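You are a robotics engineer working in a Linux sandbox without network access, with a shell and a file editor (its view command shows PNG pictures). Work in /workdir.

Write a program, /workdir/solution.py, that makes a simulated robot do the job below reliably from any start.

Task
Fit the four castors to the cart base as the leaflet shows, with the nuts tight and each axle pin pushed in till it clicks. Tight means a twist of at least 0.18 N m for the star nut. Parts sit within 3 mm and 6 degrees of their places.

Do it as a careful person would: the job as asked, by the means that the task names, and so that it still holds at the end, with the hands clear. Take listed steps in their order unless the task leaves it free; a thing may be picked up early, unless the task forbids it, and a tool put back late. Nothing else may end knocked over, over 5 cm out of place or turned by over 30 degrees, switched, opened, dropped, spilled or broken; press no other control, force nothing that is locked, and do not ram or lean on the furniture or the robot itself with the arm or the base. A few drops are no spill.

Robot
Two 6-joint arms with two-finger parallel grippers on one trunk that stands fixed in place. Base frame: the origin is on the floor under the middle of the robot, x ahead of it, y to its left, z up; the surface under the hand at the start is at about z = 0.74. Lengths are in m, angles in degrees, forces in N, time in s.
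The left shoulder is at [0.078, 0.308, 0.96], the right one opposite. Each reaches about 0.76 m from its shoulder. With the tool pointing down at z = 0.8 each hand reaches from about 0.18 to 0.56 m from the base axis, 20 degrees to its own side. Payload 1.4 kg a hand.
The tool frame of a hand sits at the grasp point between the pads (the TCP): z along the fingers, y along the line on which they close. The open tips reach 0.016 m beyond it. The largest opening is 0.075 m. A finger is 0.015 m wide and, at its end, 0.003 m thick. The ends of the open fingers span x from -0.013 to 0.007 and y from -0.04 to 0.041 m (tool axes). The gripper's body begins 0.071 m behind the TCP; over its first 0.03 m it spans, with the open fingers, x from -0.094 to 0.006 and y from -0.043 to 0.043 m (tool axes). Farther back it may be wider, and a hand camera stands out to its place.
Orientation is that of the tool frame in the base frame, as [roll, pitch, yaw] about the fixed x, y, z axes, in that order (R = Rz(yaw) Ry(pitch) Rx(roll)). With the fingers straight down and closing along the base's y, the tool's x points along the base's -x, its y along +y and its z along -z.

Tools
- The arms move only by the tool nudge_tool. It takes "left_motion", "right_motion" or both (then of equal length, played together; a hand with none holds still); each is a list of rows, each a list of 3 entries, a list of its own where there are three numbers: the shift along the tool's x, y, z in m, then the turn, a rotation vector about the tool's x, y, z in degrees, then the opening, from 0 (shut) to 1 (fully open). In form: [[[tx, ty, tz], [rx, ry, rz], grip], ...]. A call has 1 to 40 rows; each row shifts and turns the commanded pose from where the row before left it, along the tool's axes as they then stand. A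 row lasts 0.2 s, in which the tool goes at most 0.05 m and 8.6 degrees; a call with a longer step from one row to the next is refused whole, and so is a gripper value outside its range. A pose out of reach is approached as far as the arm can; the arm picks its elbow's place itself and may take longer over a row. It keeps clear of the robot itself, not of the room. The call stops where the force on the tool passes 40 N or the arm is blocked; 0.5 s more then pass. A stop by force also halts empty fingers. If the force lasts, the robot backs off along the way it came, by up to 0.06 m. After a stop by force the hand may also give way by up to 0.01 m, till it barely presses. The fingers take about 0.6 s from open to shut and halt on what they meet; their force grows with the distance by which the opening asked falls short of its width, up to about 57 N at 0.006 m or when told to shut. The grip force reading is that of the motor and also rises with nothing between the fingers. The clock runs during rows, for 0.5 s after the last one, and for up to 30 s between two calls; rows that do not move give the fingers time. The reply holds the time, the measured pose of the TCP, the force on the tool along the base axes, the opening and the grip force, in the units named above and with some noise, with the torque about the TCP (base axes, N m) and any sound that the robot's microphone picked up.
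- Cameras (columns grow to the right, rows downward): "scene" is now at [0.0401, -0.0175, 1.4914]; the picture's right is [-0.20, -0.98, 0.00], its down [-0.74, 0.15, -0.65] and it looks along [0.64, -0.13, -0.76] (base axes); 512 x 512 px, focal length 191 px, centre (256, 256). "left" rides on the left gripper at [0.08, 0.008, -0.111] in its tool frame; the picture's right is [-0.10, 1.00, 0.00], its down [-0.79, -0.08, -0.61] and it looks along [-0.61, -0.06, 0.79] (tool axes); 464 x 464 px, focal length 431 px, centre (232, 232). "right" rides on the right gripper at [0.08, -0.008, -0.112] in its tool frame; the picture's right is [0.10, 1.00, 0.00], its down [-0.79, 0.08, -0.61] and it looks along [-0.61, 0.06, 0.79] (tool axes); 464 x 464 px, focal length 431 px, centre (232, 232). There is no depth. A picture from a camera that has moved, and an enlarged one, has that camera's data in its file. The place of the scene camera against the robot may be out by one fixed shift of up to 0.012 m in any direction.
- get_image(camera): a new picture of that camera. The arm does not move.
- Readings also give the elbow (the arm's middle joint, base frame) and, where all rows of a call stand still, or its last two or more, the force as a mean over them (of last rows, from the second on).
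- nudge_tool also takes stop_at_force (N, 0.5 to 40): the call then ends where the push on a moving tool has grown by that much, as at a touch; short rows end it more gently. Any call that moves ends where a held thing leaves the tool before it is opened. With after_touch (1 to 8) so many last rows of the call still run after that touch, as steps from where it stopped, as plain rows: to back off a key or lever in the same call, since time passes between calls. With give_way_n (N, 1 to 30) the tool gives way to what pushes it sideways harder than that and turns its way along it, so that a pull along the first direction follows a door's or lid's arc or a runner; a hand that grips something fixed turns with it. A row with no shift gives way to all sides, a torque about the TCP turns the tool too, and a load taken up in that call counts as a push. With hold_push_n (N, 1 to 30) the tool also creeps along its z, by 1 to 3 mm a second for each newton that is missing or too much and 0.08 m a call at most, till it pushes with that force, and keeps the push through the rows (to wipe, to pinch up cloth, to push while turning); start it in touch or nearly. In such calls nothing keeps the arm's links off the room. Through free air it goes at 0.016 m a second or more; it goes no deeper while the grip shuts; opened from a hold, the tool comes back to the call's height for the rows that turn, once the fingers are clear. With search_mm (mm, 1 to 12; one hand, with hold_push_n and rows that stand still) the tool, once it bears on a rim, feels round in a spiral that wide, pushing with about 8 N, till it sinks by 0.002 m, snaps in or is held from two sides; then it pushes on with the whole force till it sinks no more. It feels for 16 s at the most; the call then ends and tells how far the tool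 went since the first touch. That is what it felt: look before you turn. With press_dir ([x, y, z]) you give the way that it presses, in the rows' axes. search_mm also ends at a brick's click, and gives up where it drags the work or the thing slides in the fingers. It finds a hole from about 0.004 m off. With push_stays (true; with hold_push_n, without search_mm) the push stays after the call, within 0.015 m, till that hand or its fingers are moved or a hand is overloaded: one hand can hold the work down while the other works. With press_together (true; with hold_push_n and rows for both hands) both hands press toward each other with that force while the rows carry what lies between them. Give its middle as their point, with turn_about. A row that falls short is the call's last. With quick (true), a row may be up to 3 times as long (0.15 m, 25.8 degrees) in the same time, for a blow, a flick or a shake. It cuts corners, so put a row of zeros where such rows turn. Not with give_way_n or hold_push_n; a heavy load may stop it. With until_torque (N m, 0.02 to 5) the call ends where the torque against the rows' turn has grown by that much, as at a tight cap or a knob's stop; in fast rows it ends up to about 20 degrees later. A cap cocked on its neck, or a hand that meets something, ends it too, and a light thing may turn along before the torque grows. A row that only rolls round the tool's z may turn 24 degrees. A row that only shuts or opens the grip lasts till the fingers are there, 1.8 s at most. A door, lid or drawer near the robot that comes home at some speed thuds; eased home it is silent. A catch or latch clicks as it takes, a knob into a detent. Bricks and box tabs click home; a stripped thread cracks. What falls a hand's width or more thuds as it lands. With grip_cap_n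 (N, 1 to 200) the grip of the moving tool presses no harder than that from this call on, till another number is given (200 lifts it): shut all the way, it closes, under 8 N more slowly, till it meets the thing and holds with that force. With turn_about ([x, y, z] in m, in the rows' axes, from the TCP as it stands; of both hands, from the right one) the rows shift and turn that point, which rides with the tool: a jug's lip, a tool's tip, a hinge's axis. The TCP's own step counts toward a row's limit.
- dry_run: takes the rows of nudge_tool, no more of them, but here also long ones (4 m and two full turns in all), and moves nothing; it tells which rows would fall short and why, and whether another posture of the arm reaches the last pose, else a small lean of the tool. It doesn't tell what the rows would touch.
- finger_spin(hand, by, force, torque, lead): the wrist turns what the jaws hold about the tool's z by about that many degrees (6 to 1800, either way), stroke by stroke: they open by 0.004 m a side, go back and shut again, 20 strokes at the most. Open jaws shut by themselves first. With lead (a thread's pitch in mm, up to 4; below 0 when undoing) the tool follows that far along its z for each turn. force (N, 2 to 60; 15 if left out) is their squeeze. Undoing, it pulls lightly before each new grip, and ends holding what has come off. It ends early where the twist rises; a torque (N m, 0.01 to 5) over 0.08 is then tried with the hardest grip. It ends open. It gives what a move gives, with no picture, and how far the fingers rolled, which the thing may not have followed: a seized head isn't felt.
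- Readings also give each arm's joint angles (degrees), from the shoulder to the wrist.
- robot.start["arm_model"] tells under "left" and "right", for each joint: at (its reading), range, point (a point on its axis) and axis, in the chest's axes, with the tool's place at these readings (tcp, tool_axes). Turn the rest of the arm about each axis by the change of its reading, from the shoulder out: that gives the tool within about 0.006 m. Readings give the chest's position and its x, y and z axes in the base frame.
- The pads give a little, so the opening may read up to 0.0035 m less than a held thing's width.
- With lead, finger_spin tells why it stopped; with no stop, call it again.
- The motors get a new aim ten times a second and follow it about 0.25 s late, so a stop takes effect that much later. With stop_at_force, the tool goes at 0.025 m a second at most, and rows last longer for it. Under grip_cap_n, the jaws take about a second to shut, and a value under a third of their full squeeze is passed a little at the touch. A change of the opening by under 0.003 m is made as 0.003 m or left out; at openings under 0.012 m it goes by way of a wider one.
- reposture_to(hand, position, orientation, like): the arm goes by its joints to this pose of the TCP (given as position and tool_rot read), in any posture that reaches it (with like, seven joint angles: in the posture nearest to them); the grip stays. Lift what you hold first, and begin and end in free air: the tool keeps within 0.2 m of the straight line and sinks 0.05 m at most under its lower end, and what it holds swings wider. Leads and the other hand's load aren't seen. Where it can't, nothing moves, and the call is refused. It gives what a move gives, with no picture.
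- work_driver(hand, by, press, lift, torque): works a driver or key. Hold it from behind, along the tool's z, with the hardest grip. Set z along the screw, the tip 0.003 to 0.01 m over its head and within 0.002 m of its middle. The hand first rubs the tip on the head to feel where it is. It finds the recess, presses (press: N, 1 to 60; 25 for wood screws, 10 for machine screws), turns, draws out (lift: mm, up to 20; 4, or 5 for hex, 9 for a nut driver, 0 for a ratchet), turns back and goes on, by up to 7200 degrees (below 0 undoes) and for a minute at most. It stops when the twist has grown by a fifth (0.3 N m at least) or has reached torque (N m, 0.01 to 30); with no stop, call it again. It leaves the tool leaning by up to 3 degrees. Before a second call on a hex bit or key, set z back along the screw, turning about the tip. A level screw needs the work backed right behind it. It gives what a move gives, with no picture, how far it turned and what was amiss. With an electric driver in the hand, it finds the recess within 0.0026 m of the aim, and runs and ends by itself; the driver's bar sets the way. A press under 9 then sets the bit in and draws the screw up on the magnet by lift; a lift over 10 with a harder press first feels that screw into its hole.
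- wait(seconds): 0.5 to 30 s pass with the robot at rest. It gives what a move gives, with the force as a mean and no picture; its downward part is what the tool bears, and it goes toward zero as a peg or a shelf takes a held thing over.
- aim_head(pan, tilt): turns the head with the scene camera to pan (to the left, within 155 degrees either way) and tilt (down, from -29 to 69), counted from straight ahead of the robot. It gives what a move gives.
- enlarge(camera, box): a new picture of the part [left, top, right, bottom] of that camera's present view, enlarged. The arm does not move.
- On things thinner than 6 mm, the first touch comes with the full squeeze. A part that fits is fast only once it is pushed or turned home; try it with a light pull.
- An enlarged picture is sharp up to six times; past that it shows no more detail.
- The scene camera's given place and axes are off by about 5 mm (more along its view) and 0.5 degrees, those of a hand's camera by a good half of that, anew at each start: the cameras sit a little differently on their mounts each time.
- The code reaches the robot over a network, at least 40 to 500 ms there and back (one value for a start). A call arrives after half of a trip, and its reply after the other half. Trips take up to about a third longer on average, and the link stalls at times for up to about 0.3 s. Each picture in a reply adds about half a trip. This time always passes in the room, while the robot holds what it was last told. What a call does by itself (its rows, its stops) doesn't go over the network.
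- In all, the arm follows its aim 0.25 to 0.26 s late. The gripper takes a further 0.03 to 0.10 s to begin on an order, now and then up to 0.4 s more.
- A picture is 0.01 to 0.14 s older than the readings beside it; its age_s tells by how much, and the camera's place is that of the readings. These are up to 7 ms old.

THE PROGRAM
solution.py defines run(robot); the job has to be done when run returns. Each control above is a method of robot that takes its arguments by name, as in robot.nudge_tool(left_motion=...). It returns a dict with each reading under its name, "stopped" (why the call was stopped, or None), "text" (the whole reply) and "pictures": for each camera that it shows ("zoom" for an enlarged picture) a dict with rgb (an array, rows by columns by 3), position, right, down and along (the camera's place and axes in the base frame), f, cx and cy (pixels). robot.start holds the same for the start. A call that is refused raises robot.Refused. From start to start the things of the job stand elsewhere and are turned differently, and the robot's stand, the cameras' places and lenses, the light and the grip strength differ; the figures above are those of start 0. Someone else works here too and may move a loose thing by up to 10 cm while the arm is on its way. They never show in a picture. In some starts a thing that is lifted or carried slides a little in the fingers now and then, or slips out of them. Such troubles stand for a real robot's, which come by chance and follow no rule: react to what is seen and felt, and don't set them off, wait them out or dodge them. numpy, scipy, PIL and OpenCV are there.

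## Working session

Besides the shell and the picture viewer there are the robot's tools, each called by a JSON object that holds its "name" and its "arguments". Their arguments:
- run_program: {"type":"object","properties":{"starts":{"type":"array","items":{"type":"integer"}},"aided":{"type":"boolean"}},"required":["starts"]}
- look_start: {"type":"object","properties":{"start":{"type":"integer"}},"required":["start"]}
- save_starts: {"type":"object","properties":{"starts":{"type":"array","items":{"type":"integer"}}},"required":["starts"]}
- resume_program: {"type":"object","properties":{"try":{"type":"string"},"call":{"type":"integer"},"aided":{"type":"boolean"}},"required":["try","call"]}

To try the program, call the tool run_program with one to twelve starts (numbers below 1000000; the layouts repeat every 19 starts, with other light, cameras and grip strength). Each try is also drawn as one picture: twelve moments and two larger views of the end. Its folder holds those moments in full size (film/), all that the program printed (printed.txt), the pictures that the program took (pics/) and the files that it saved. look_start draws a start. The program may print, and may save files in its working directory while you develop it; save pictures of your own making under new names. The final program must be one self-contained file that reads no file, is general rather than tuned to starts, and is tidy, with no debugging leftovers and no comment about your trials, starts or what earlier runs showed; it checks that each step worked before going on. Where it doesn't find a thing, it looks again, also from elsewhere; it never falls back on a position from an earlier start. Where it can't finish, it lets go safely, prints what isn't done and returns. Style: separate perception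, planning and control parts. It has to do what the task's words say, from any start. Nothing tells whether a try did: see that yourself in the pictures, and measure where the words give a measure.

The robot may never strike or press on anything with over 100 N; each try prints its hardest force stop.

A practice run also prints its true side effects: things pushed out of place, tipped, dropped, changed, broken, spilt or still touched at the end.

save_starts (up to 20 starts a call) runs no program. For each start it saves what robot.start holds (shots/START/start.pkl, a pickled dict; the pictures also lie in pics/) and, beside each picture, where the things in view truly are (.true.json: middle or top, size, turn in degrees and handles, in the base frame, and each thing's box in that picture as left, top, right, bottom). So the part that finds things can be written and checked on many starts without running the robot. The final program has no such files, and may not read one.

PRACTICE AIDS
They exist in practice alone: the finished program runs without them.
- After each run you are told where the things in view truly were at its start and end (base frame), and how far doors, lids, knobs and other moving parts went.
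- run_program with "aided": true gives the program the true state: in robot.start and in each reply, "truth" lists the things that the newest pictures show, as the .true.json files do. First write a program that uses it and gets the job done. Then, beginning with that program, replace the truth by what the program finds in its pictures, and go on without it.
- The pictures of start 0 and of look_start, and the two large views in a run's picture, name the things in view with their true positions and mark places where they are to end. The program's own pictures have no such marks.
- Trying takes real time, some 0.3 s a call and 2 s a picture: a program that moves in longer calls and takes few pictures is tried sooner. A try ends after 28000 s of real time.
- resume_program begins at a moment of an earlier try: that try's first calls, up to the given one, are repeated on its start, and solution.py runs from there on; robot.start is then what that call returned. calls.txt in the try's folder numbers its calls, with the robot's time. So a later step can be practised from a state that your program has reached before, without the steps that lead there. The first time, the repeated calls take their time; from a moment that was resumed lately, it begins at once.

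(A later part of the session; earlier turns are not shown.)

```bash
cd /workdir && cat src/p4*.py
```

```text
# ---------------------------------------------------------------- perception: the workplace

TABLE_Z = .74
LEAFLET_X, LEAFLET_HALF = .205, .25   # the leaflet stands behind the middle of the board
WALL = .6                              # the room may end this far beside it
UPRIGHT = np.eye(3)
RESTS = dict(   # the usual ways a thing lies: its turn from upright, the period and the step of its heading
    base=[(UPRIGHT, 180, 4)],
    pad=[(UPRIGHT, 180, 7.5)],
    fork=[(UPRIGHT, 360, 7.5)],
    wheel=[(UPRIGHT, 180, 12)],
    pin=[(UPRIGHT, 360, 15)],
    nut=[(UPRIGHT, 60, 15), (turn("x", 53 * DEG), 360, 20)])
FALLEN = dict(
    base=[], pad=[],
    fork=[(turn("x", 91 * DEG), 360, 10), (turn("x", -96 * DEG), 360, 10), (turn("y", -147 * DEG), 360, 10)],
    wheel=[(turn("x", 90 * DEG), 1, 1)],
    pin=[(turn("y", 13 * DEG), 360, 15), (turn("y", -90 * DEG), 1, 1)],
    nut=[(turn("x", 180 * DEG), 60, 15), (turn("x", 90 * DEG), 360, 20)])
ALL_RESTS = {kind: RESTS[kind] + FALLEN[kind] for kind in RESTS}
CLEAR = dict(board=.25, base=.3, pad=.35, fork=.3, wheel=.35, pin=.35, nut=.35, finger=.3)   # least score of a true fit
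SURE = .52                                                                                     # score beyond doubt


class Trouble(Exception):
    """A step that did not work."""


def read_pose(reply, hand):
    return pose(Rotation.from_euler("xyz", reply[hand + "_tool_rot"], degrees=True).as_matrix(), reply[hand + "_position"])


class World:
    """Finds the kit with the head camera and keeps track of it with the hand cameras."""

    def __init__(self, robot, chains):
        self.robot, self.belief = robot, Belief()
        self.board, self.base = Frame(self.belief, "board"), Frame(self.belief, "base")
        self.parts = [Frame(self.belief, kind) for kind in ("pad", "fork", "wheel", "pin", "nut") for _ in range(4)]
        self.sites = leaflet_sites(self.base)
        self.holders, self.mirages, self.head, self.wide = [], [], None, None
        self.tools, self.cameras, self.fingers = {}, {}, {}
        for hand, chain in chains.items():
            read = read_pose(robot.start, hand)
            tool = self.tools[hand] = Tool(self.belief, chain, read)
            mount = inv(read) @ camera_pose(robot.start["pictures"][hand])
            self.cameras[hand] = Frame(self.belief).put(tool.T @ mount, tool, spread(2.3, .3))
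            self.fingers[hand] = [Frame(self.belief, "finger", finger_shape(side)).put(tool.T, tool, spread(.1, 0))
                                  for side in (1, -1)]

    # -- what lies where

    def held(self, hand):
        return next((t for t in self.parts if t.parent is self.tools[hand] and not t.lost), None)

    def standing(self):
        return [t for t in [self.board, self.base] + self.parts if not t.lost and not isinstance(t.parent, Tool)]

    def loose(self):
        return [t for t in self.parts if not t.lost and t.parent is self.board]

    def support(self, point, margin=0.):
        """Height of the table, board or base under a point, with these grown by the margin."""
        if self.board.lost:
            return TABLE_Z
        for thing, half, top in ((self.base, BASE_HALF, BASE_TOP), (self.board, BOARD_HALF, 0)):
            if not thing.lost and (np.abs(apply(inv(thing.T), point)[:2]) < half + margin).all():
                return thing.T[2, 3] + top
        return self.board.T[2, 3] - BOARD_THICK

    def lying(self, kind, R, point, floor=None):
        """The pose of a thing with these axes whose middle is over the point and which touches what is under it."""
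        shape = SHAPES[kind]
        floor = self.support(point) if floor is None else floor
        return pose(R, np.r_[point[:2] - (R @ shape.centre)[:2], floor - (shape.corners @ R[2]).min()])

    def lay(self, thing, T, mm=3., deg=5.):
        """Believes that a loose thing lies at T; it is level and at its height unless something may prop it up."""
        middle = apply(T, thing.shape.centre)
        if thing is self.board:
            return thing.put(T, None, spread((20, 20, 1), (.05, .05, 2)))
        on_edge = thing.kind in ("nut", "pin") and self.support(middle, .015) != self.support(middle, -.015)
        propped = on_edge or thing.kind == "pin" or thing.kind == "nut" and abs(T[2, 2]) < .95
        height, tilt = (4, 6) if propped else (.3, .3)
        return thing.put(T, self.board, spread((mm, mm, height), (tilt, tilt, deg)))

    def vacant(self, thing, T):
        """Whether a thing could lie at T: not inside another part, on the leaflet or where none turned out to be."""
        middle = apply(T, thing.shape.centre)
        if thing is self.board:
            return True
        x, y, _ = apply(inv(self.board.T), middle)
        if x > LEAFLET_X and abs(y) < LEAFLET_HALF or not (-.23 < x < .3 and abs(y) < WALL):
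            return False
        if any(kind == thing.kind and np.linalg.norm(middle - point) < .012 for kind, point in self.mirages):
            return False
        for other in self.standing():
            if other in self.parts and other is not thing and np.linalg.norm(other.middle - middle) < .08:
                inside = apply(inv(other.T), middle)[None]
                if max(solid.depth(inside)[0] for solid in other.shape.solids) > -.7 * np.ptp(thing.shape.corners, axis=0).min() / 2:
                    return False
        return True

    # -- finding things in a picture

    def search(self, view, kind, centres, span, rests=None, lift=0., ways=RESTS):
        """Likely poses of a thing within the span of the given points, each with its score and the view."""
        shape, found = SHAPES[kind], []
        for centre in centres:
            floor = self.support(centre) + lift
            reach = span * view.f / np.linalg.norm(centre - view.camera.T[:3, 3])
            for R in rests or [turn("z", a * DEG) @ R for R, period, step in ways[kind] for a in np.arange(0, period, step)]:
                T = self.lying(kind, R, centre, floor)
                middle = apply(T, shape.centre)
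                for score, slid in view.slide(view.edges(shape, T, clip=False), reach, 60, 2):
                    found.append((score, R, view.pixels(middle) + slid, middle[2], floor - lift))
        found.sort(key=lambda f: -f[0])
        guesses = []
        for score, R, uv, z, floor in found[:150]:
            floor_there = self.support(view.on_plane(uv, z))
            point = view.on_plane(uv, z + floor_there - floor)
            guesses.append((score, view, self.lying(kind, R, point, floor_there + lift)))
        return guesses

    def try_fit(self, view, thing, blockers, span=0):
        """The score and the refined pose of one thing, leaving the belief as it is."""
        fit = Fit(view, [thing], blockers)
        found = fit.edges() if span else None
        if found:
            fit.jump(found, span)
        fit.refine((6, 4, 3, 2))
        score, T = fit.scores.get(thing, 0) * min(1, fit.counts.get(thing, 0) / 20), thing.T
        fit.undo()
        return score, T

    def weigh(self, view, thing, T, blockers):
        """The score and the refined pose of a guess at where a lost thing lies."""
        score, T = self.try_fit(view, self.lay(thing, T), blockers, 0 if thing in self.parts else 12)
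        thing.lost = True
        if thing.kind == "nut":
            score *= min(1, .3 + 1.2 * view.darkness(thing.shape.solids[0], T, [b for b in blockers if b in self.parts]))
        return score, T

    def adopt(self, things, guesses, blockers=(), tries=4, expected=None):
        """Gives things of one kind the best of the guessed poses that hold up; those left over are lost."""
        probe, spots = things[0], []
        apart = .6 * np.sort(np.ptp(probe.shape.corners, axis=0))[1]
        for thing in things:
            thing.lost = True
        blockers = self.standing() + list(blockers)
        for _, view, T in sorted(guesses, key=lambda g: -g[0]):
            middle = apply(T, probe.shape.centre)
            spot = next((s for s in spots if np.linalg.norm(middle - s[0]) < apart), None)
            if self.vacant(probe, T) and (len(spot[2]) < tries if spot else len(spots) < len(things) + 6):
                if not spot:
                    spots.append((middle, view, []))
                (spot or spots[-1])[2].append(self.weigh(view, probe, T, blockers))
        spots.sort(key=lambda s: -max(score for score, _ in s[2]))
        for _, view, tried in spots[:len(things) + 2] if probe in self.parts else []:
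            score, T = max(tried, key=lambda t: t[0])
            if .2 < score < SURE + .1:
                closer = self.search(view, probe.kind, [apply(T, probe.shape.centre)], apart, ways=ALL_RESTS)
                tried += [self.weigh(view, probe, U, blockers) for _, _, U in closer[:30]]

        def merit(trial):
            away = 0 if expected is None else np.linalg.norm(apply(trial[1], probe.shape.centre) - expected)
            return trial[0] - .12 * (away > apart)

        waiting = list(things)
        for score, T in sorted((t for spot in spots for t in spot[2]), key=merit, reverse=True):
            if waiting and score > CLEAR[probe.kind] + .05 and self.vacant(waiting[0], T):
                self.lay(waiting.pop(0), T).score = score
        DEBUG("adopt", probe.kind, len(things), len(waiting), np.array([max(t[0] for t in s[2]) for s in spots]))

    def confirm(self, view, things, blockers):
        """Fits things to a picture, leaving out those that are not where they were thought to be."""
        scores = {}
        for _ in range(3):
            fit = Fit(view, things, blockers)
            found = fit.edges()
            if found and fit.doubt(found) > 2:
                fit.jump(found, 12 + 3 * fit.doubt(found))
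            fit.refine()
            scores.update({t: s for t, s in fit.scores.items() if fit.counts[t] > 12})
            amiss = [t for t in fit.scores if fit.scores[t] < CLEAR[t.kind]]
            if not any(fit.counts[t] > 12 for t in amiss):
                fit.keep()
                break
            things = [t for t in fit.scores if t not in amiss]
            fit.undo()
        return scores

    # -- the head camera

    def zoom(self, point, half):
        """An enlarged head-camera picture of the surroundings of a point."""
        u, v = self.wide.pixels(point)
        w = int(half * self.wide.f / np.linalg.norm(point - self.head.T[:3, 3]))
        u, v = (int(np.clip(c, w, n - w)) for c, n in zip((u, v), self.wide.limit))
        return View(self.robot.enlarge(camera="scene", box=[u - w, v - w, u + w, v + w])["pictures"]["zoom"], self.head)

    def grid(self, xs, ys):
        return [apply(self.board.T, (x, y, 0)) for x in xs for y in ys]

    def find_board(self):
        self.robot.aim_head(pan=0, tilt=56)
        picture = self.robot.get_image(camera="scene")["pictures"]["scene"]
        self.head = Frame(self.belief).put(camera_pose(picture), None, spread(8, .5))
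        self.wide = View(picture, self.head)
        view = self.zoom(np.array([.5, 0, TABLE_Z]), .6)
        centres = [np.array([x, y, TABLE_Z]) for x in np.arange(.42, .63, .04) for y in np.arange(-.2, .21, .08)]
        headings = [turn("z", a * DEG) for a in np.arange(-12, 12.1, 2)]
        self.adopt([self.board], self.search(view, "board", centres, .05, headings))
        if self.board.lost:
            raise Trouble("the kit's board is not in sight")
        self.confirm(view, [self.board], [])

    def find_base(self):
        view, before = self.zoom(self.board.middle, .36), self.base.T
        self.adopt([self.base], self.search(view, "base", self.grid((-.1, -.03, .04), (-.08, 0, .08)), .05))
        if self.base.lost:
            raise Trouble("the cart base is not in sight")
        self.lay(self.base, nearest_like("base", self.base.T, before))

    def scan(self, view, kind, ways, lift=0.):
        """Likely poses of a thing anywhere in a picture."""
        places = (np.arange(4) + .5) / 4
        centres = [view.on_plane(view.limit * (u, v), self.board.T[2, 3]) for u in places for v in places]
        span = .14 * view.limit[0] * np.linalg.norm(centres[0] - view.camera.T[:3, 3]) / view.f
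        return self.search(view, kind, centres, span, lift=lift, ways=ways)

    def check(self, views):
        """Fits all that stands to the head camera's pictures; gives the best score of each thing."""
        scores = {}
        for view in views:
            for thing, score in self.confirm(view, self.standing(), self.standing() + self.holders).items():
                scores[thing] = max(score, scores.get(thing, 0))
        return scores

    def survey(self):
        """Checks every thing with the head camera and looks for those that are lost; gives their scores."""
        first = not self.holders
        if self.board.lost:
            self.find_board()
        views = [self.zoom(middle, .23) for middle in self.grid([-.005], (.42, .14, -.14, -.42))]
        for _ in range(2):
            if self.base.lost:
                self.find_base()
            for thing, score in self.check(views).items():
                thing.lost = thing.parent is self.board and score < CLEAR[thing.kind] + .05
            if not self.base.lost:
                break
        for ways in (RESTS, ALL_RESTS):
            for kind in ("pad", "fork", "wheel", "pin", "nut"):
                lost = [t for t in self.parts if t.kind == kind and t.lost]
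                if lost:
                    self.adopt(lost, [g for view in views for g in self.scan(view, kind, ways if first else ALL_RESTS,
                                                                             .007 * (first and kind == "pin"))])
            self.mirages = self.mirages if all(not t.lost for t in self.parts) else []
        scores = self.check(views)
        if first:
            self.add_holders()
        return scores

    def add_holders(self):
        """Wheels come in cradles and pins on rests, which stay where they are."""
        for part in self.parts:
            if part.kind in ("wheel", "pin") and not part.lost:
                T = pose(turn("z", heading(part.T[:3, 0])), np.r_[part.T[:2, 3], self.board.T[2, 3]])
                self.holders.append(Frame(self.belief, "cradle" if part.kind == "wheel" else "rest").put(T, self.board, 0))
                if part.kind == "pin":
                    part.put(T @ shift(z=.014), self.board, spread((3, 3, .3), (1, 1, 4)))

    # -- the hand cameras

    def hand_view(self, hand, gap):
        picture = self.robot.get_image(camera=hand)["pictures"][hand]
        tool, camera = self.tools[hand], self.cameras[hand]
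        tool.q = tool.chain.inverse(camera_pose(picture) @ inv(camera.anchor))
        tool.drift()
        for finger, side in zip(self.fingers[hand], (1, -1)):
            finger.anchor = shift(y=side * gap / 2)
        return View(picture, camera, 365)

    def follow_held(self, view, part, blockers):
        """Measures how a part sits in the fingers, where it may have slid or swung."""
        tool, before = part.parent, part.local
        loose = spread((2, .3, 2), (1.5, 4, 1.5))
        part.loosen(.15 * loose)
        score, _ = self.try_fit(view, part, blockers)
        if score < max(SURE, part.score - .08):
            tried = []
            for swing in (0, 8, -8, 18, -18, 30, -30, 45, -45):
                about = shift(z=.008) @ pose(turn("y", swing * DEG)) @ shift(z=-.008)
                tried.append(self.try_fit(view, part.put(tool.T @ about @ before, tool, 2 * loose), blockers, 40))
                if tried[-1][0] > max(SURE, part.score - .08):
                    break
            best, T = max(tried, key=lambda t: t[0])
            part.put(T if best > score + .03 else tool.T @ before, tool, loose)
        part.score = self.confirm(view, [part], blockers).get(part, 0)
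        return part.score

    def follow_loose(self, view, thing, blockers):
        """Measures where a loose thing lies, looking round for it if it is not where it was."""
        before = thing.T
        thing.loosen(spread((1.5, 1.5, .1), (0, 0, 2)))
        score, T = self.try_fit(view, thing, blockers, 16)
        if score < SURE and thing is self.base:
            thing.lost = score < CLEAR["base"] + .05
        elif score < SURE:
            centres = [thing.middle + (x, y, 0) for x in (-.06, 0, .06) for y in (-.06, 0, .06)]
            guesses = [(1, view, T), (1, view, before)] + self.search(view, thing.kind, centres, .04, ways=ALL_RESTS)
            self.adopt([thing], guesses, [b for b in blockers if b not in self.standing()], expected=apply(before, thing.shape.centre))
        if thing.lost:
            return 0
        return self.confirm(view, [thing], blockers).get(thing, 0)

    def look(self, hand, gap, sought=None):
        """Updates the belief from a hand-camera picture; gives the score of each thing in sight."""
        view, held, scores = self.hand_view(hand, gap), self.held(hand), {}
        things = self.standing()
        blockers = things + self.holders + self.fingers[hand] + [held] * bool(held)
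        if held:
            scores[held] = self.follow_held(view, held, blockers)
        else:
            self.confirm(view, self.fingers[hand], self.fingers[hand])
        for thing in things:
            if thing.parent is self.board:
                thing.loosen(spread((.1, .1, 0), (0, 0, .05)))
        scores.update(self.confirm(view, [t for t in things if t is not sought], blockers))
        if sought:
            scores[sought] = self.follow_loose(view, sought, blockers)
        SHOW(self, view, scores, blockers, sought or held)
        return scores
```

```bash
cd /workdir && cat src/p5*.py
```

```text
# ---------------------------------------------------------------- planning: room for the hand

def hand_points():
    """Points on the gripper in the tool's axes, and the side with which each moves as the fingers open."""
    points = []
    for z in (16, 14, 10, 6, 0, -7, -15, -24, -31, -38, -48, -71):
        front, back, inner, outer = (np.interp(-z, -FINGER[:, 0], column) for column in FINGER[:, 1:].T)
        for x in np.linspace(back, front, int((front - back) / (7 if z > -20 else 16)) + 2):
            points += [(x, side * y, z, side) for side in (1, -1) for y in (inner, outer)]
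    body = np.r_[block((-94, -44, 6), (-45, 0, 45), (-71, -101)), block((-80, -10), (-35, 35), (-135, -170)),
                 block((20, 45, 65), (-8, 8), (-113,)), block((72, 86, 102), (-22, 0, 22), (-104, -120, -136))]
    points = np.r_[points, np.c_[body, np.zeros(len(body))]]
    return points[:, :3] * MM, points[:, 3]


HAND_POINTS, HAND_SIDES = hand_points()


def hand_cloud(gap):
    return HAND_POINTS + np.outer(HAND_SIDES, (0, gap / 2, 0))


class Terrain:
    """The height of whatever stands on the table."""
    CELL, ORIGIN, SIZE = 1.5 * MM, np.array([.1, -.8]), (560, 1070)

    def __init__(self, world, without=()):
        board = world.board.T
        self.heights, self.grown = np.full(self.SIZE, board[2, 3] - BOARD_THICK, np.float32), {}
        x, y = (self.ORIGIN[k] + self.CELL * np.arange(self.SIZE[k]) - board[k, 3] for k in (0, 1))
        self.heights[np.ix_(x > LEAFLET_X, np.abs(y) < LEAFLET_HALF)] += .3
        self.heights[:, np.abs(y) > WALL] += .3
        for thing in world.standing() + world.holders:
            for solid in thing.shape.solids if thing not in without else []:
                self.add(solid, thing.T)

    def cells(self, P):
        return np.clip(np.rint((P[..., :2] - self.ORIGIN) / self.CELL).astype(int), 0, np.array(self.SIZE) - 1)

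    def add(self, solid, T):
        cells = self.cells(apply(T, solid.corners))
        (i, j), (k, m) = cells.min(0), cells.max(0) + 1
        x, y = np.meshgrid(self.ORIGIN[0] + self.CELL * np.arange(i, k), self.ORIGIN[1] + self.CELL * np.arange(j, m), indexing="ij")
        top, bottom = np.full(x.shape, np.inf), np.full(x.shape, -np.inf)
        for a, b, c, d in solid.planes @ inv(T):
            z = -(a * x + b * y + d - .4 * self.CELL * np.hypot(a, b)) / (c if abs(c) > 1e-6 else 1e-6)
            top, bottom = (np.minimum(top, z), bottom) if c > -1e-6 else (top, np.maximum(bottom, z))
        patch = self.heights[i:k, j:m]
        patch[:] = np.where(top > bottom, np.maximum(patch, top), patch)

    def headroom(self, poses, points, margin):
        """For each pose, the least height of the points over anything within the margin beside them."""
        reach = int(round(margin / self.CELL))
        if reach not in self.grown:
            self.grown[reach] = cv2.dilate(self.heights, cv2.getStructuringElement(cv2.MORPH_ELLIPSE, (2 * reach + 1,) * 2))
        P = apply(poses, points)
        cells = self.cells(P)
        return (P[..., 2] - self.grown[reach][cells[..., 0], cells[..., 1]]).min(-1)


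# ---------------------------------------------------------------- planning: grips

class Grip:
    """A way to hold a part: the tool's pose in the part's axes, with the width held and a cost."""

    def __init__(self, centre, across, along, reach, tilt, width, cost=0., leans=()):
        y, along, centre = np.array(across, float), np.array(along, float), np.array(centre) * MM
        R = np.c_[np.cross(y, along), y, along]
        outline = np.r_[FINGER[5::-1, [1, 0]], FINGER[:6, [2, 0]]] * MM
        side, depth = (outline @ turn("y", -tilt * DEG)[::2, ::2].T).T
        tip, level = depth.argmax(), depth.max() - reach * MM
        middle = (np.interp(level, depth[:tip + 1], side[:tip + 1]) + np.interp(-level, -depth[tip:], side[tip:])) / 2
        self.T = pose(R @ turn("y", -tilt * DEG), centre - R @ (middle, 0, level))
        self.width, self.cost, self.tilt = width * MM, cost, tilt
        self.opening = min(self.width + 16 * MM, 74 * MM)
        self.leant = [(np.eye(4), 0.)] + [(shift(*centre) @ pose(exp_rot(R[:, 0] * lean * side * DEG)) @ shift(*-centre), .5 + lean / 8)
                                          for lean in leans for side in (1, -1)]

    def as_held(self, part):
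        """This grip as it has turned out, with the part where it is seen in the fingers."""
        grip = copy(self)
        grip.T, grip.cost = inv(part.local), 0.
        return grip


UP, DOWN = np.array([0, 0, 1.]), (0, 0, -1)
GRIPS = dict(
    pad=[Grip((x, 0, 5), (0, 1, 0), DOWN, 3.5, tilt, 50, abs(tilt - 10) / 30 + abs(x) / 60)
         for x in (0, -20, 20) for tilt in (-10, 0, 10, 20, 30, 40)],
    fork=[Grip((x, 0, 16), (0, -1, 0), DOWN, 7, tilt, 28.2, abs(tilt) / 30, (8, 14, 20))
          for x, tilt in ((9.5, -20), (9, -10), (6.5, 0), (4, 10))]
    + [Grip((25, -1.6, 35), (0, side, 0), DOWN, 8, tilt, 31.4, 1.5 + abs(tilt - 15) / 30, (8, 14, 20))
       for side in (1, -1) for tilt in (0, 15, 30)],
    nut=[Grip((0, 0, 11), (0, 1, 0), DOWN, 6.5, tilt, 26.5, abs(tilt) / 25, (8, 15)) for tilt in (-30, -15, 0, 15, 25, 35, 42, 50)]
    + [Grip((4, 0, 11), (0, 1, 0), DOWN, 4, tilt, 26.5, 5, (8, 15)) for tilt in (38, 42, 45, 48, 51, 54)],
    wheel=[Grip((0, 0, 0), (1, 0, 0), DOWN, 9, tilt, 53.8, abs(tilt - 15) / 30) for tilt in (-45, -15, 0, 15, 25, 35, 45)],
    pin=[Grip((-7.5, 0, 0), (0, side, 0), DOWN, 4.5, tilt, 14.1, abs(tilt - 15) / 30)
         for side in (1, -1) for tilt in (-40, -15, 0, 10, 20, 30, 40, 50)])
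PIN_PROUD, NUT_PROUD = 10 * MM, 6.4 * MM   # pins and nuts are let go this far from home, then squeezed in or run down
NUT_TURN, NUT_GAP = Grip((0, 0, 11), (0, 1, 0), DOWN, 3.5, 0, 26.5), 40 * MM
SQUEEZES = [Grip(AXLE + (0, (CHEEK + PIN_HEAD + PIN_PROUD / MM - CATCH) / 2, 0), (0, side, 0), DOWN, 7, tilt, 55, abs(tilt - 10) / 30)
            for side in (1, -1) for tilt in (-15, 0, 10, 20, 30, 40)]
PEG_GRIPS = {(x, y): [Grip((x * PEG[0], y * PEG[1], PEG_TOP - 5), (y, 0, 0), DOWN, 4.5, tilt, 5.8, abs(tilt - 20) / 30)
                      for tilt in (10, 20, 30)] for x in (1, -1) for y in (1, -1)}


def way_out(T):
    """The direction nearest to straight up in which open fingers leave what lies between them."""
    up = UP - T[..., 2, 1, None] * T[..., :3, 1]
    return up / np.linalg.norm(up, axis=-1, keepdims=True)


def backed(T, distance, direction=None):
    return pose(T[..., :3, :3], T[..., :3, 3] + distance * (way_out(T) if direction is None else np.asarray(direction)))


def release_pose(site):
    return site.T @ shift(-PIN_PROUD * (site.kind == "pin"), 0, NUT_PROUD * (site.kind == "nut"))


# ---------------------------------------------------------------- planning: which hand takes a part where

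class Leg:
    """One carry: the hand, the grip, the tool's pose in the part's axes at each end, and the part's next pose."""

    def __init__(self, hand, grip, take, leave, goal, final):
        self.hand, self.grip, self.take, self.leave, self.goal, self.final = hand, grip, take, leave, goal, final


class Planner:
    CARRY = 6.   # the cost of one more carry

    def __init__(self, world):
        self.world = world

    def strain(self, hand, poses, rise=.03):
        """How awkward tool poses are for an arm, there and a little higher; infinite if out of reach."""
        tool, total = self.world.tools[hand], 0
        for height, share in ((0, 1.), (rise, .5)):
            q = tool.chain.inverse(backed(poses, height, UP)) - tool.offset
            slack = tool.chain.slack(q) / DEG
            total = total + np.where(slack > 3 * share, share * (np.maximum(14 - slack, 0) / 8) ** 2, np.inf)
        return total + (np.maximum(50 * DEG - q[..., 2], 0) / (30 * DEG)) ** 2 + (q[..., 4] / (45 * DEG)) ** 2

    def rate(self, hand, poses, gap, terrain):
        """The cost of having the tool at each of the poses, with the fingers open by the gap."""
        cost = np.full(poses.shape[:-2], np.inf)
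        steep = (poses[..., 2, 2] < -.45) & (np.abs(poses[..., 2, 1]) < .8)
        cost[steep] = self.strain(hand, poses[steep]) + 2 * poses[steep][:, 2, 1] ** 2
        cloud = hand_cloud(gap)
        for margin, penalty in ((1.5 * MM, np.inf), (4.5 * MM, 1.5), (9 * MM, .5)):
            left = np.isfinite(cost)
            cost[left] += np.where(terrain.headroom(poses[left], cloud, margin) > .7 * MM, 0, penalty)
        return cost

    def options(self, kind, grips, hands, places, terrain, taking=False):
        """For each hand, grip and pose of the part: the least cost, and the tool's pose in the part's axes."""
        likes = likenesses(kind, 72 if len(places) == 1 else 24)
        costs = np.zeros((len(hands), len(grips), len(places)))
        locals_ = np.zeros(costs.shape + (4, 4))
        for g, grip in enumerate(grips):
            variants = grip.leant if taking else grip.leant[:1]
            local = np.concatenate([likes @ lean @ grip.T for lean, _ in variants])
            extra = np.repeat([cost for _, cost in variants], len(likes))
            for h, hand in enumerate(hands):
                cost = self.rate(hand, np.array(places)[:, None] @ local, grip.opening, terrain) + extra
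                costs[h, g], locals_[h, g] = cost.min(1) + grip.cost / 2, local[cost.argmin(1)]
        return costs, locals_

    def stopovers(self, part, terrain):
        """Poses in which a part can be put down on the way, on the base or on the board."""
        world, kind = self.world, part.kind
        spots = [apply(world.base.T, (x, y, 0)) for x, y in ((0, 0), (-.04, 0), (.04, 0), (0, .05), (0, -.05), (0, .1), (0, -.1))]
        spots += world.grid((-.13, -.07, 0), (-.39, -.35, .26, .36))
        period = dict(nut=15, pad=180, wheel=180).get(kind, 360)
        places = [world.lying(kind, turn("z", a * DEG), spot) for spot in spots for a in np.arange(0, period, 15)]
        outline = part.shape.rows[::3, :3]
        return [T for T in places if terrain.headroom(T, outline, 12 * MM) > -1 * MM
                and np.ptp([world.support(corner) for corner in apply(T, part.shape.corners[::2])]) < MM]

    def route(self, part, site, hold=None, without=()):
        """The first leg of the cheapest way of a part to a site, or with no site out of the way; None if there is none.

        For a part that is in a hand already, hold is that hand and the grip as it has turned out."""
        kind, terrain = part.kind, Terrain(self.world, [part, *without])
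        hands, grips = ([hold[0]], [hold[1]]) if hold else (HANDS, GRIPS[kind])
        start, takes = (np.zeros((1, 1, 1)), hold[1].T[None, None, None]) if hold else \
            self.options(kind, grips, hands, [part.T], terrain, taking=True)
        if not np.isfinite(start.min()):
            return None
        places, to_go = [release_pose(site)] if site else [], np.zeros(int(bool(site)))
        costs, leaves = self.options(kind, grips, hands, places, terrain) if site else (start[..., :0], takes[:, :, :0])
        if not site or (start + costs).min() > self.CARRY:
            stops = self.stopovers(part, terrain)
            if stops:
                here, lays = self.options(kind, grips, hands, stops, terrain)
                onward = self.onward(kind, stops, places, terrain) if site else np.zeros(len(stops))
                places, to_go = places + stops, np.r_[to_go, onward]
                costs, leaves = np.concatenate([costs, here], 2), np.concatenate([leaves, lays], 2)
        total = start + costs + to_go
        if not np.isfinite(total).any():
            return None
        h, g, n = np.unravel_index(total.argmin(), total.shape)
        DEBUG("route", kind, site and site.corner, "start %.1f total %.1f" % (start.min(), total.min()), hands[h], "grip", g, grips[g].tilt, n, places[n][:2, 3])
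        return Leg(hands[h], grips[g], takes[h, g, 0], leaves[h, g, n], places[n], bool(site) and n == 0)

    def onward(self, kind, stops, goals, terrain):
        """The cost of getting a part from each of the stopovers to the goal."""
        between, end = (self.options(kind, GRIPS[kind], HANDS, places, terrain)[0] for places in (stops, goals))
        to_go = np.full(len(stops), np.inf)
        for _ in range(3):
            rest = np.minimum(end, (between + to_go).min(2, keepdims=True))
            to_go = self.CARRY + (between + rest).min((0, 1))
        return to_go

    def blocker(self, part, site):
        """A loose neighbour without which a part could be taken, or None."""
        loose = [p for p in self.world.loose() if p is not part and np.linalg.norm(p.middle - part.middle) < .22]
        loose.sort(key=lambda p: np.linalg.norm(p.middle - part.middle))
        for count in (1, 2):
            for group in combinations(loose[:5], count):
                if self.route(part, site, without=group):
                    return min(group, key=lambda p: p.middle[0])

    def arc(self, site):
        """The hand that turns a nut best, and the turns of the nut, clockwise, through which it can go with it."""
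        terrain, best = Terrain(self.world, [site.part]), (np.inf,)
        angles = -np.arange(72) * 10 * DEG
        poses = site.T @ pose(turn("z", angles)) @ NUT_TURN.T
        for hand in HANDS:
            cost = np.maximum(*(self.rate(hand, backed(poses, height, UP), NUT_GAP, terrain) for height in (-2 * MM, NUT_PROUD)))
            for first in range(36):
                for steps in range(4, 19):
                    run = cost[first:first + steps + 1]
                    best = min(best, (54 / steps + run.mean() + run.max() / 2, hand, first, steps))
        if not np.isfinite(best[0]):
            raise Trouble("no hand can turn the nut")
        DEBUG("arc", best)
        return best[1], angles[best[2]], angles[best[2] + best[3]]

    def choose(self, frame, grips, hands=HANDS):
        """The best of the hands, and the best of the grips on a thing."""
        terrain, local = Terrain(self.world), np.array([grip.T for grip in grips])
        costs = np.array([self.rate(hand, frame.T @ local, grips[0].opening, terrain) + [grip.cost for grip in grips] for hand in hands])
        if not np.isfinite(costs.min()):
            raise Trouble("no hand reaches the %s" % frame.kind)
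        h, g = np.unravel_index(costs.argmin(), costs.shape)
        return hands[h], grips[g]

    def base_handles(self):
        """A grip for each hand on the near peg at its side of the base."""
        base = self.world.base
        places = {corner: apply(base.T, np.r_[PEG * corner, 0] * MM) for corner in PEG_GRIPS}
        return dict(self.choose(base, PEG_GRIPS[min(places, key=lambda c: places[c][0] - side * places[c][1])], [hand])
                    for hand, side in zip(HANDS, (1, -1)))

    def sweep(self, part, gap):
        """How to rake a part nearer with the open fingertips: the hand, their pose behind it, and the way they go."""
        world, best = self.world, (np.inf,)
        terrain, others = Terrain(world), Terrain(world, [part])
        middle = np.r_[part.middle[:2], max(world.support(part.middle), world.board.T[2, 3]) + 2 * MM]
        outline = part.shape.rows[::3, :3]
        for hand in HANDS:
            radial = heading(middle - world.tools[hand].chain.root)
            for aside in np.arange(-30, 31, 10) * DEG:
                outward = turn("z", radial + aside)[:, 0]
                free = others.headroom(backed(part.T, -np.arange(1, 16)[:, None] * .01, outward), outline, 3 * MM) > -2 * MM
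                length = .01 * np.argmin(np.r_[free, False])
                tilts = np.arange(10, 53, 3)[:, None] * DEG
                R = hanging(radial + aside, tilts)
                beyond = np.arange(0, .08, .003)[:, None]
                poses = pose(R, middle + beyond * outward - R @ (FINGER[0, [1, 3, 0]] * MM))
                cost = self.rate(hand, poses, gap, terrain) + 3 * tilts + 20 * beyond[:, 0] + 2 * abs(aside) - 40 * min(length, .1)
                at = np.unravel_index(cost.argmin(), cost.shape)
                if length > .015 and cost[at] < best[0]:
                    best = cost[at], hand, poses[at], -outward * (length + .004)
        if not np.isfinite(best[0]):
            return None
        return best[1:]

    def base_cost(self, T):
        """How hard the worst stud of a base at T is to reach with an upright tool, through a quarter turn."""
        studs = apply(T, block((STUD[0], -STUD[0]), (STUD[1], -STUD[1]), (STUD_TOP,)) * MM)
        poses = pose(hanging(np.arange(-180, 180, 15) * DEG)[None], studs[:, None])
        return np.min([np.sort(self.strain(hand, poses, .02), 1)[:, 2] for hand in HANDS], 0).clip(max=50).max()

    def base_goal(self):
        """A pose for the base from which the hands reach all four corners, with its near studs over the board."""
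        world, base = self.world, self.world.base
        terrain = Terrain(world, [base] + [p for p in world.parts if p.parent is not world.board])
        now = inv(world.board.T) @ base.T
        rim, best = base.shape.rows[base.shape.rows[:, 2] < 2 * MM, :3], []
        for x in np.arange(STUD[0] * MM - BOARD_HALF[0] + .002, now[0, 3] + .02, .01):
            for y in now[1, 3] + np.arange(-.06, .061, .01):
                T = nearest_like("base", world.board.T @ shift(x, y), base.T)
                if terrain.headroom(T, rim, 14 * MM) > -2 * MM:
                    best.append((self.base_cost(T) + 15 * abs(y - now[1, 3]) + 5 * abs(x - now[0, 3]), T))
        return min(best, key=lambda b: b[0])[1] if best else base.T

    def way(self, hand, goal, gap, clear=.018):
        """Tool poses from where a hand is to the goal, passing over everything with what it holds."""
        tool, held = self.world.tools[hand], self.world.held(hand)
        cloud = np.r_[hand_cloud(gap), apply(held.local, held.shape.rows[::2, :3])] if held else hand_cloud(gap)
        poses = tool.chain.between(tool.T, goal, np.linspace(0, 1, 41))
        needed = poses[:, 2, 3] + clear - np.maximum(Terrain(self.world).headroom(poses, cloud, .012), -.1)
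        along = np.r_[0, np.cumsum(np.linalg.norm(np.diff(poses[:, :2, 3], axis=0), axis=1) + .002)]
        poses[:, 2, 3] = np.maximum(poses[:, 2, 3], (needed - .5 * np.abs(along - along[:, None])).max(1))
        return poses
```

```bash
cd /workdir && cat src/p6*.py src/p7*.py
```

```text
# ---------------------------------------------------------------- control: one arm

def drive(motions, **options):
    """Plays the rows of one arm, or of both together; tells whether all of them ran."""
    robot, count = next((arm.robot, len(rows)) for arm, rows in motions.items())
    for first in range(0, count, 40):
        reply = robot.nudge_tool(**{arm.hand + "_motion": rows[first:first + 40] for arm, rows in motions.items()}, **options)
        stopped = reply["stopped"] or "now the measured" in reply["text"] or "out of reach" in reply["text"]
        for arm in motions:
            arm.note(reply)
            arm.aim = arm.read if stopped else arm.aim
        HEARD(reply)
        if stopped:
            return False
    return True


class Arm:
    """Moves a tool to true poses, making up for the joints' offsets and friction."""
    FULL_GAP = .075
    STRIDE, TWIST = .035, 7.5 * DEG   # the most that one row moves

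    def __init__(self, robot, hand, tool):
        self.robot, self.hand, self.tool, self.chain = robot, hand, tool, tool.chain
        self.note(robot.start)
        self.aim, self.opening, self.parked = self.read, min(self.gap, self.FULL_GAP), False

    def note(self, reply):
        self.read, self.gap = read_pose(reply, self.hand), reply[self.hand + "_finger_gap"]
        self.tool.q = self.chain.inverse(self.read)
        return reply

    def joints(self, T):
        """The readings at which the tool is truly at T, or as near as the joints allow."""
        low = self.chain.LOW + np.array([1, 1, 8, 1, 1, 1]) * DEG
        return np.clip(self.chain.inverse(T) - self.tool.offset, low, self.chain.HIGH - DEG)

    def rows(self, poses, openings=None):
        self.parked, rows = False, []
        for T, opening in zip(poses, [self.opening] * len(poses) if openings is None else openings):
            step = inv(self.aim) @ T
            rows.append([step[:3, 3].tolist(), (log_rot(step[:3, :3]) / DEG).tolist(), float(opening / self.FULL_GAP)])
            self.aim, self.opening = T, opening
        return rows

    def play(self, poses, openings=None, **options):
        """Commands a pose for each row; tells whether all rows ran."""
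        return drive({self: self.rows(poses, openings)}, **options)

    def paced(self, start, joints, stride):
        """Evenly timed poses along a path of joint angles."""
        joints = np.r_[start[None], np.reshape(joints, (-1, 6))]
        poses = self.chain.forward(joints)
        steps = np.array([difference(a, b) for a, b in zip(poses[1:], poses)])
        time = np.r_[0, np.cumsum(np.maximum(np.linalg.norm(steps[:, :3], axis=1) / stride,
                                             np.linalg.norm(steps[:, 3:], axis=1) / self.TWIST) + 1e-9)]
        ticks = np.linspace(0, time[-1], int(time[-1]) + 2)[1:]
        return list(self.chain.forward(np.array([np.interp(ticks, time, column) for column in joints.T]).T))

    def follow(self, *stretches, stride=STRIDE, **options):
        """Goes along each run of true poses in turn, pausing for a row between them."""
        rows, at = [], self.chain.inverse(self.aim)
        for poses in stretches:
            joints = self.joints(poses)
            rows += rows[-1:] + self.paced(at, joints, stride)
            at = joints[-1]
        return self.play(rows, **options)

    def slide(self, T, stride=STRIDE):
        """Goes straight to a pose near by."""
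        return self.follow(line(self.tool.T, T), stride=stride)

    def set_gap(self, gap, rows=4):
        return self.play([self.aim] * rows, [min(gap, self.FULL_GAP)] * rows)

    def nudge(self, change):
        """Changes the commanded joint angles by a little."""
        aim = self.chain.inverse(self.aim)
        return self.play(self.paced(aim, aim + change, .008))

    def glide(self, goal, direction, start, end, step=4 * MM, lag=None):
        """Closes in on a goal along a line, from one distance to another, in short steps that each correct the last.

        Every joint keeps moving one way, so its friction stays the same. With a lag it ends where the
        tool is held back by that much. Gives the distance that is left."""
        distances = np.linspace(start, end, max(1, round(abs(start - end) / step)) + 1)
        wanted = self.joints(backed(goal, distances[:, None], direction))
        stuck = np.zeros(6)
        for k in range(1, len(distances)):
            before = self.tool.q
            error, ahead = wanted[k - 1] - before, wanted[k] - wanted[k - 1]
            still = np.abs(ahead) < .08 * DEG
            change = ahead + np.where(still, .7, max(.35, .8 / k)) * error + stuck * still * np.sign(error) * .08 * DEG
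            ran = self.nudge(change)
            error = wanted[k] - self.tool.q
            stuck = (np.abs(self.tool.q - before) < .07 * DEG) & (np.abs(error) > .08 * DEG)
            left = (self.tool.T[:3, 3] - goal[:3, 3]) @ direction
            DEBUG("  glide %.1f left %.1f" % (distances[k] / MM, left / MM), difference(self.tool.T, backed(goal, left, direction)) / spread(1, 1), "q", error / DEG, "u", (self.chain.inverse(self.aim) - self.tool.q) / DEG)
            if not ran or lag and left - distances[k] > lag:
                break
        return left

    def spin(self, **options):
        reply = self.note(self.robot.finger_spin(hand=self.hand, **options))
        self.aim, self.opening = self.read, self.gap
        return reply


# ---------------------------------------------------------------- control: the job

GATES = dict(pad=STUD_TOP * MM - BASE_TOP, fork=(STUD_TOP - PAD_THICK) * MM - BASE_TOP, wheel=36 * MM,
             nut=(STUD_TOP - PAD_THICK - PLATE_THICK) * MM - BASE_TOP, pin=PIN_SHAFT * MM - PIN_PROUD)   # where parts first meet



class Job:
    def __init__(self, robot):
        self.world = World(robot, {hand: Chain(robot.start, hand) for hand in HANDS})
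        self.planner = Planner(self.world)
        self.arms = {hand: Arm(robot, hand, self.world.tools[hand]) for hand in HANDS}

    # -- getting about

    def look(self, arm, sought=None):
        return self.world.look(arm.hand, arm.gap, sought)

    def travel(self, arm, goal, gap=None):
        """Takes the tool to a pose over everything in the way, with the other arm drawn back."""
        for other in self.arms.values():
            if other is not arm:
                self.park(other)
        self.carry(arm, goal, gap)

    def carry(self, arm, goal, gap=None):
        start = arm.tool.T
        way = self.planner.way(arm.hand, goal, max(arm.gap, gap or 0))
        if way[0, 2, 3] > start[2, 3] + 5 * MM and not arm.follow(line(start, way[0])):
            raise Trouble("the hand was stopped as it rose")
        arm.opening = arm.opening if gap is None else gap
        if not arm.follow(way, line(way[-1], goal), stride=.025 if self.world.held(arm.hand) else arm.STRIDE):
            raise Trouble("the hand was stopped on its way")

    def park(self, arm):
        if arm.parked:
            return
        azimuth = (40 if arm.hand == "left" else -35) * DEG
        goal = pose(hanging(azimuth), np.r_[arm.chain.root[:2] + .14 * np.array([np.cos(azimuth), np.sin(azimuth)]), .94])
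        if self.world.board.lost:
            arm.follow(arm.chain.between(arm.tool.T, goal, np.linspace(0, 1, 21)))
        else:
            self.carry(arm, goal)
        arm.parked = True

    def survey(self):
        for arm in self.arms.values():
            self.park(arm)
        self.world.survey()

    def close_in(self, arm, goal, direction, start, end, sought=None):
        """Comes down a line to a distance from a goal, which is measured anew half way."""
        middle = max(start - 16 * MM, (start + end) / 2)
        arm.glide(goal(), direction, start, middle)
        self.look(arm, sought)
        return arm.glide(goal(), direction, middle, end)

    def hover(self, arm, thing, local, gap, height):
        """Brings open fingers over a place on a loose thing; tells whether the thing is still where it was."""
        before = thing.T
        self.travel(arm, backed(before @ local, height), gap)
        self.look(arm, thing)
        if thing.lost:
            self.world.mirages.append((thing.kind, apply(before, thing.shape.centre)))
            raise Trouble("a %s is no longer where it was" % thing.kind)
        change = difference(nearest_like(thing.kind, thing.T, before), before)
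        DEBUG("hover change", change / spread(1, 1))
        return np.linalg.norm(change[:3]) < .012 and np.linalg.norm(change[3:]) < 8 * DEG

    # -- bringing things within reach

    def rake(self, part):
        """Draws a part nearer over the board with the tips of the open fingers."""
        gap = dict(pad=40, nut=12).get(part.kind, 20) * MM
        for _ in range(3):
            hand, behind, way = self.planner.sweep(part, gap)
            arm, local = self.arms[hand], inv(part.T) @ behind
            if self.hover(arm, part, local, gap, .05):
                break
        arm.slide(backed(part.T @ local, 28 * MM, UP))
        self.close_in(arm, lambda: part.T @ local, UP, 28 * MM, 0, part)
        length = min(np.linalg.norm(way), .11)
        outward, start = -way / np.linalg.norm(way), arm.tool.T
        arm.glide(backed(part.T @ local, -length, outward), outward, length, 0, .012)
        self.world.lay(part, backed(part.T, 6 * MM - length, outward), 8, 10)
        clear = backed(arm.tool.T, 6 * MM, outward)
        arm.follow(line(arm.tool.T, clear), line(clear, backed(clear, .06, UP)))
        self.look(arm, part)

    def pull_base(self, goal):
        """Takes the base by its two near pegs and slides it to a pose."""
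        base, grips = self.world.base, self.planner.base_handles()
        arms = {self.arms[hand]: grip for hand, grip in grips.items()}
        for arm, grip in arms.items():
            before = base.T
            self.carry(arm, backed(before @ grip.T, .07), .035)
            self.look(arm, base)
            if base.lost or np.linalg.norm(base.T[:3, 3] - before[:3, 3]) > .02:
                return
        for arm, grip in arms.items():
            arm.slide(backed(base.T @ grip.T, 30 * MM, UP))
            self.close_in(arm, lambda: base.T @ grip.T, UP, 30 * MM, 0, base)
        drive({arm: arm.rows([arm.aim] * 5, [0] * 5) for arm in arms})
        DEBUG("base gaps", [arm.gap / MM for arm in arms])
        if all(arm.gap > 2 * MM for arm in arms):
            held = {arm: inv(base.T) @ arm.tool.T for arm in arms}
            for T in list(line(base.T, goal)) + [goal] * 2:
                aims = {arm: arm.chain.inverse(arm.aim) + .7 * (arm.joints(T @ held[arm]) - arm.tool.q) for arm in arms}
                if not drive({arm: arm.rows(line(arm.aim, arm.chain.forward(aims[arm]))[1::2]) for arm in arms}):
                    break
                DEBUG("  drag", [difference(arm.tool.T, T @ held[arm]) / spread(1, 1) for arm in arms], [arm.gap / MM for arm in arms])
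            drive({arm: arm.rows(line(arm.aim, arm.read)[1::2]) for arm in arms})
            seen = [arm.tool.T @ inv(held[arm]) @ grip.T for arm, grip in arms.items()]
            was = [base.T @ grip.T for grip in arms.values()]
            R = turn("z", heading(seen[0][:3, 3] - seen[1][:3, 3]) - heading(was[0][:3, 3] - was[1][:3, 3]))
            move = (np.mean(seen, 0)[:3, 3] - R @ np.mean(was, 0)[:3, 3]) * (1, 1, 0)
            self.world.lay(base, pose(R, move) @ base.T, 4, 2)
        drive({arm: arm.rows([arm.aim] * 3, [.035] * 3) for arm in arms})
        for arm in arms:
            arm.slide(backed(arm.tool.T, .06, UP))
        for arm in arms:
            if not base.lost:
                self.look(arm, base)
        DEBUG("dragged", difference(base.T, goal) / spread(1, 1))

    def bring_base(self):
        """Sees to it that the base lies where the hands reach all of its corners."""
        base = self.world.base
        for _ in range(4):
            if base.lost:
                self.survey()
            goal = self.planner.base_goal()
            DEBUG("base", base.T[:2, 3], self.planner.base_cost(base.T), "goal", goal[:2, 3], self.planner.base_cost(goal))
            if self.planner.base_cost(base.T) < self.planner.base_cost(goal) + 1.5:
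                return
            self.pull_base(goal)

    # -- taking and leaving parts

    def take(self, part, site):
        """Picks a part up for the first leg of its way to a site."""
        for _ in range(4):
            leg = self.planner.route(part, site)
            if leg is None:
                self.rake(part)
                continue
            arm = self.arms[leg.hand]
            planned = part.T
            if self.hover(arm, part, leg.take, leg.grip.opening, .06):
                break
        else:
            raise Trouble("a %s can't be got at" % part.kind)

        def goal():
            return nearest_like(part.kind, part.T, planned) @ leg.take

        direction = way_out(goal())
        arm.slide(backed(goal(), 28 * MM))
        self.close_in(arm, goal, direction, 28 * MM, 0, part)
        arm.set_gap(0, 5)
        DEBUG("gripped", part.kind, "gap %.1f" % (arm.gap / MM))
        if not -4.5 * MM < arm.gap - leg.grip.width < 4 * MM:
            arm.set_gap(leg.grip.opening)
            arm.slide(backed(arm.tool.T, .05))
            raise Trouble("the fingers did not close on the %s" % part.kind)
        found = nearest_like(part.kind, part.T, planned)
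        like = min(likenesses(part.kind), key=lambda L: np.abs(L @ leg.grip.T - leg.take)[:3, :3].sum())
        slack = (inv(arm.tool.T) @ found @ leg.take)[:3, 3] * (1, 0, 1)
        part.put(arm.tool.T @ shift(*slack) @ inv(like @ leg.grip.T) @ inv(found) @ part.T, arm.tool, spread((1.5, .4, 1.5), (2, 4, 2)))
        part.score = SURE
        if not arm.slide(backed(arm.tool.T, .03), .012):
            raise Trouble("the %s did not come up" % part.kind)
        self.check_hold(arm, part, leg.grip)
        return leg

    def check_hold(self, arm, part, grip):
        score = self.look(arm)[part]
        DEBUG("held", part.kind, "%.2f" % score, "gap %.1f" % (arm.gap / MM), "vs grip", difference(nearest_like(part.kind, part.local, inv(grip.T)), inv(grip.T)) / spread(1, 1))
        if arm.gap < grip.width - 6 * MM:
            part.lost = True
            raise Trouble("the %s slipped out" % part.kind)

    def tool_goal(self, arm, part, place, leave):
        """The tool's pose at which the held part is at a place, as near to the planned pose as may be."""
        return nearest_like(part.kind, place, place @ leave @ part.local) @ inv(part.local)

    def let_go(self, arm, grip):
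        arm.set_gap(grip.opening)
        return arm.tool.T

    def put_down(self, arm, part, leg):
        world = self.world
        place = inv(world.base.T) @ leg.goal

        def goal():
            return self.tool_goal(arm, part, world.base.T @ place, leg.leave)

        self.travel(arm, backed(goal(), 25 * MM, UP))
        self.check_hold(arm, part, leg.grip)
        arm.glide(goal(), UP, 25 * MM, -1.5 * MM, lag=2.5 * MM)
        T = part.T
        self.let_go(arm, leg.grip)
        world.lay(part, world.lying(part.kind, T[:3, :3] if part.kind == "pin" else nearest_like(part.kind, leg.goal, T)[:3, :3], apply(T, part.shape.centre)))
        arm.slide(backed(arm.tool.T, .045))
        self.look(arm, part)

    # -- fitting parts

    def enter(self, arm, part, site, leg):
        """Brings a held part to its site and into it; gives the distance that it stays short."""
        gate = GATES[part.kind]

        def goal():
            return self.tool_goal(arm, part, release_pose(site), leg.leave)

        direction = -site.T[:3, 0] if part.kind == "pin" else UP
        self.travel(arm, backed(backed(goal(), gate + 28 * MM, direction), 15 * MM, UP))
        self.check_hold(arm, part, leg.grip)
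        for attempt in range(4):
            arm.slide(backed(goal(), gate + 28 * MM, direction), .012)
            self.close_in(arm, goal, direction, gate + 28 * MM, gate + 1.5 * MM)
            if self.look(arm).get(self.world.base, 1) < .35:
                raise Trouble("the base has moved")
            DEBUG("gate", part.kind, site.misfit(part.T)[0] / MM, site.misfit(part.T)[1] / DEG)
            end = gate - 4 * MM if part.kind == "nut" else -6 * MM if part.kind == 'pin' else -1.5 * MM
            left = arm.glide(goal(), direction, gate + 1.5 * MM, end, 3 * MM, (12 if part.kind == 'pin' else 3.5) * MM)
            self.look(arm)
            DEBUG("entered", part.kind, "left %.1f" % (left / MM), site.misfit(part.T)[0] / MM, site.misfit(part.T)[1] / DEG)
            left = (part.T[:3, 3] - release_pose(site)[:3, 3]) @ direction
            if part.kind == "nut" or left < 3 * MM:
                return left
            arm.slide(backed(goal(), gate + 40 * MM, direction), .012)
        raise Trouble("the %s does not go on" % part.kind)

    def fit(self, arm, part, site, leg):
        self.enter(arm, part, site, leg)
        if part.kind == "nut":
            self.tighten(arm, part, site)
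        T = part.T
        self.let_go(arm, leg.grip)
        part.put(T if part.kind == "pin" else nearest_like(part.kind, site.T, T), site.parent, spread(1.5, 2))
        site.part = part
        arm.slide(backed(arm.tool.T, .045))
        score = self.look(arm).get(part, 0)
        DEBUG("placed", part.kind, "%.2f" % score, site.misfit(part.T)[0] / MM, site.misfit(part.T)[1] / DEG)
        if part.kind == "pin":
            self.squeeze(site)

    def tighten(self, arm, part, site):
        for _ in range(4):
            reply = arm.spin(by=720, force=15, torque=.25, lead=1.5)
            HEARD(reply)
            self.look(arm)
            DEBUG("nut", site.misfit(part.T)[0] / MM, site.misfit(part.T)[1] / DEG)
            if reply["stopped"]:
                break

    def squeeze(self, site):
        fork, pin = site.parent, site.part
        hand, grip = self.planner.choose(fork, SQUEEZES)
        arm, local = self.arms[hand], grip.T
        self.travel(arm, backed(fork.T @ local, .045), 72 * MM)
        self.look(arm)
        direction = way_out(fork.T @ local)
        arm.slide(backed(fork.T @ local, 28 * MM))
        self.close_in(arm, lambda: fork.T @ local, direction, 28 * MM, 0)
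        home = arm.chain.forward(arm.chain.inverse(arm.aim) + arm.joints(fork.T @ shift(y=-PIN_PROUD / 2) @ local) - arm.tool.q)
        arm.play([arm.aim] * 3 + list(line(arm.aim, home)[1::2]) + [home] * 3, [.064, .058, .055, .052, .049, .046, .043, .03, 0, 0])
        DEBUG("squeezed gap %.1f" % (arm.gap / MM))
        arm.set_gap(65 * MM)
        pin.put(nearest_like("pin", site.T, pin.T), fork, spread(1.5, 2))
        arm.slide(backed(arm.tool.T, .05))
        self.look(arm)
        DEBUG("pin home", site.misfit(pin.T)[0] / MM)

    # -- the whole

    def fill(self, site):
        world, part = self.world, None
        for _ in range(8):
            try:
                if part is None or part.lost:
                    if any(p.lost for p in world.parts if p.kind == site.kind):
                        self.survey()
                    loose = [p for p in world.parts if p.kind == site.kind and not p.lost and p.parent is world.board]
                    part = min(loose, key=lambda p: p.T[0, 3])
                leg = self.take(part, site)
                if leg.final:
                    return self.fit(self.arms[leg.hand], part, site, leg)
                self.put_down(self.arms[leg.hand], part, leg)
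            except Trouble as trouble:
                DEBUG("TROUBLE", trouble)
                if any(world.held(hand) for hand in HANDS):
                    raise
        raise Trouble("no %s could be fitted" % site.kind)

    def assemble(self):
        self.survey()
        self.bring_base()
        for site in sorted(self.world.sites, key=lambda s: (STEPS.index(s.kind), -round(s.T[0, 3], 1), s.T[1, 3])):
            if WANTED(self, site):
                self.fill(site)
```

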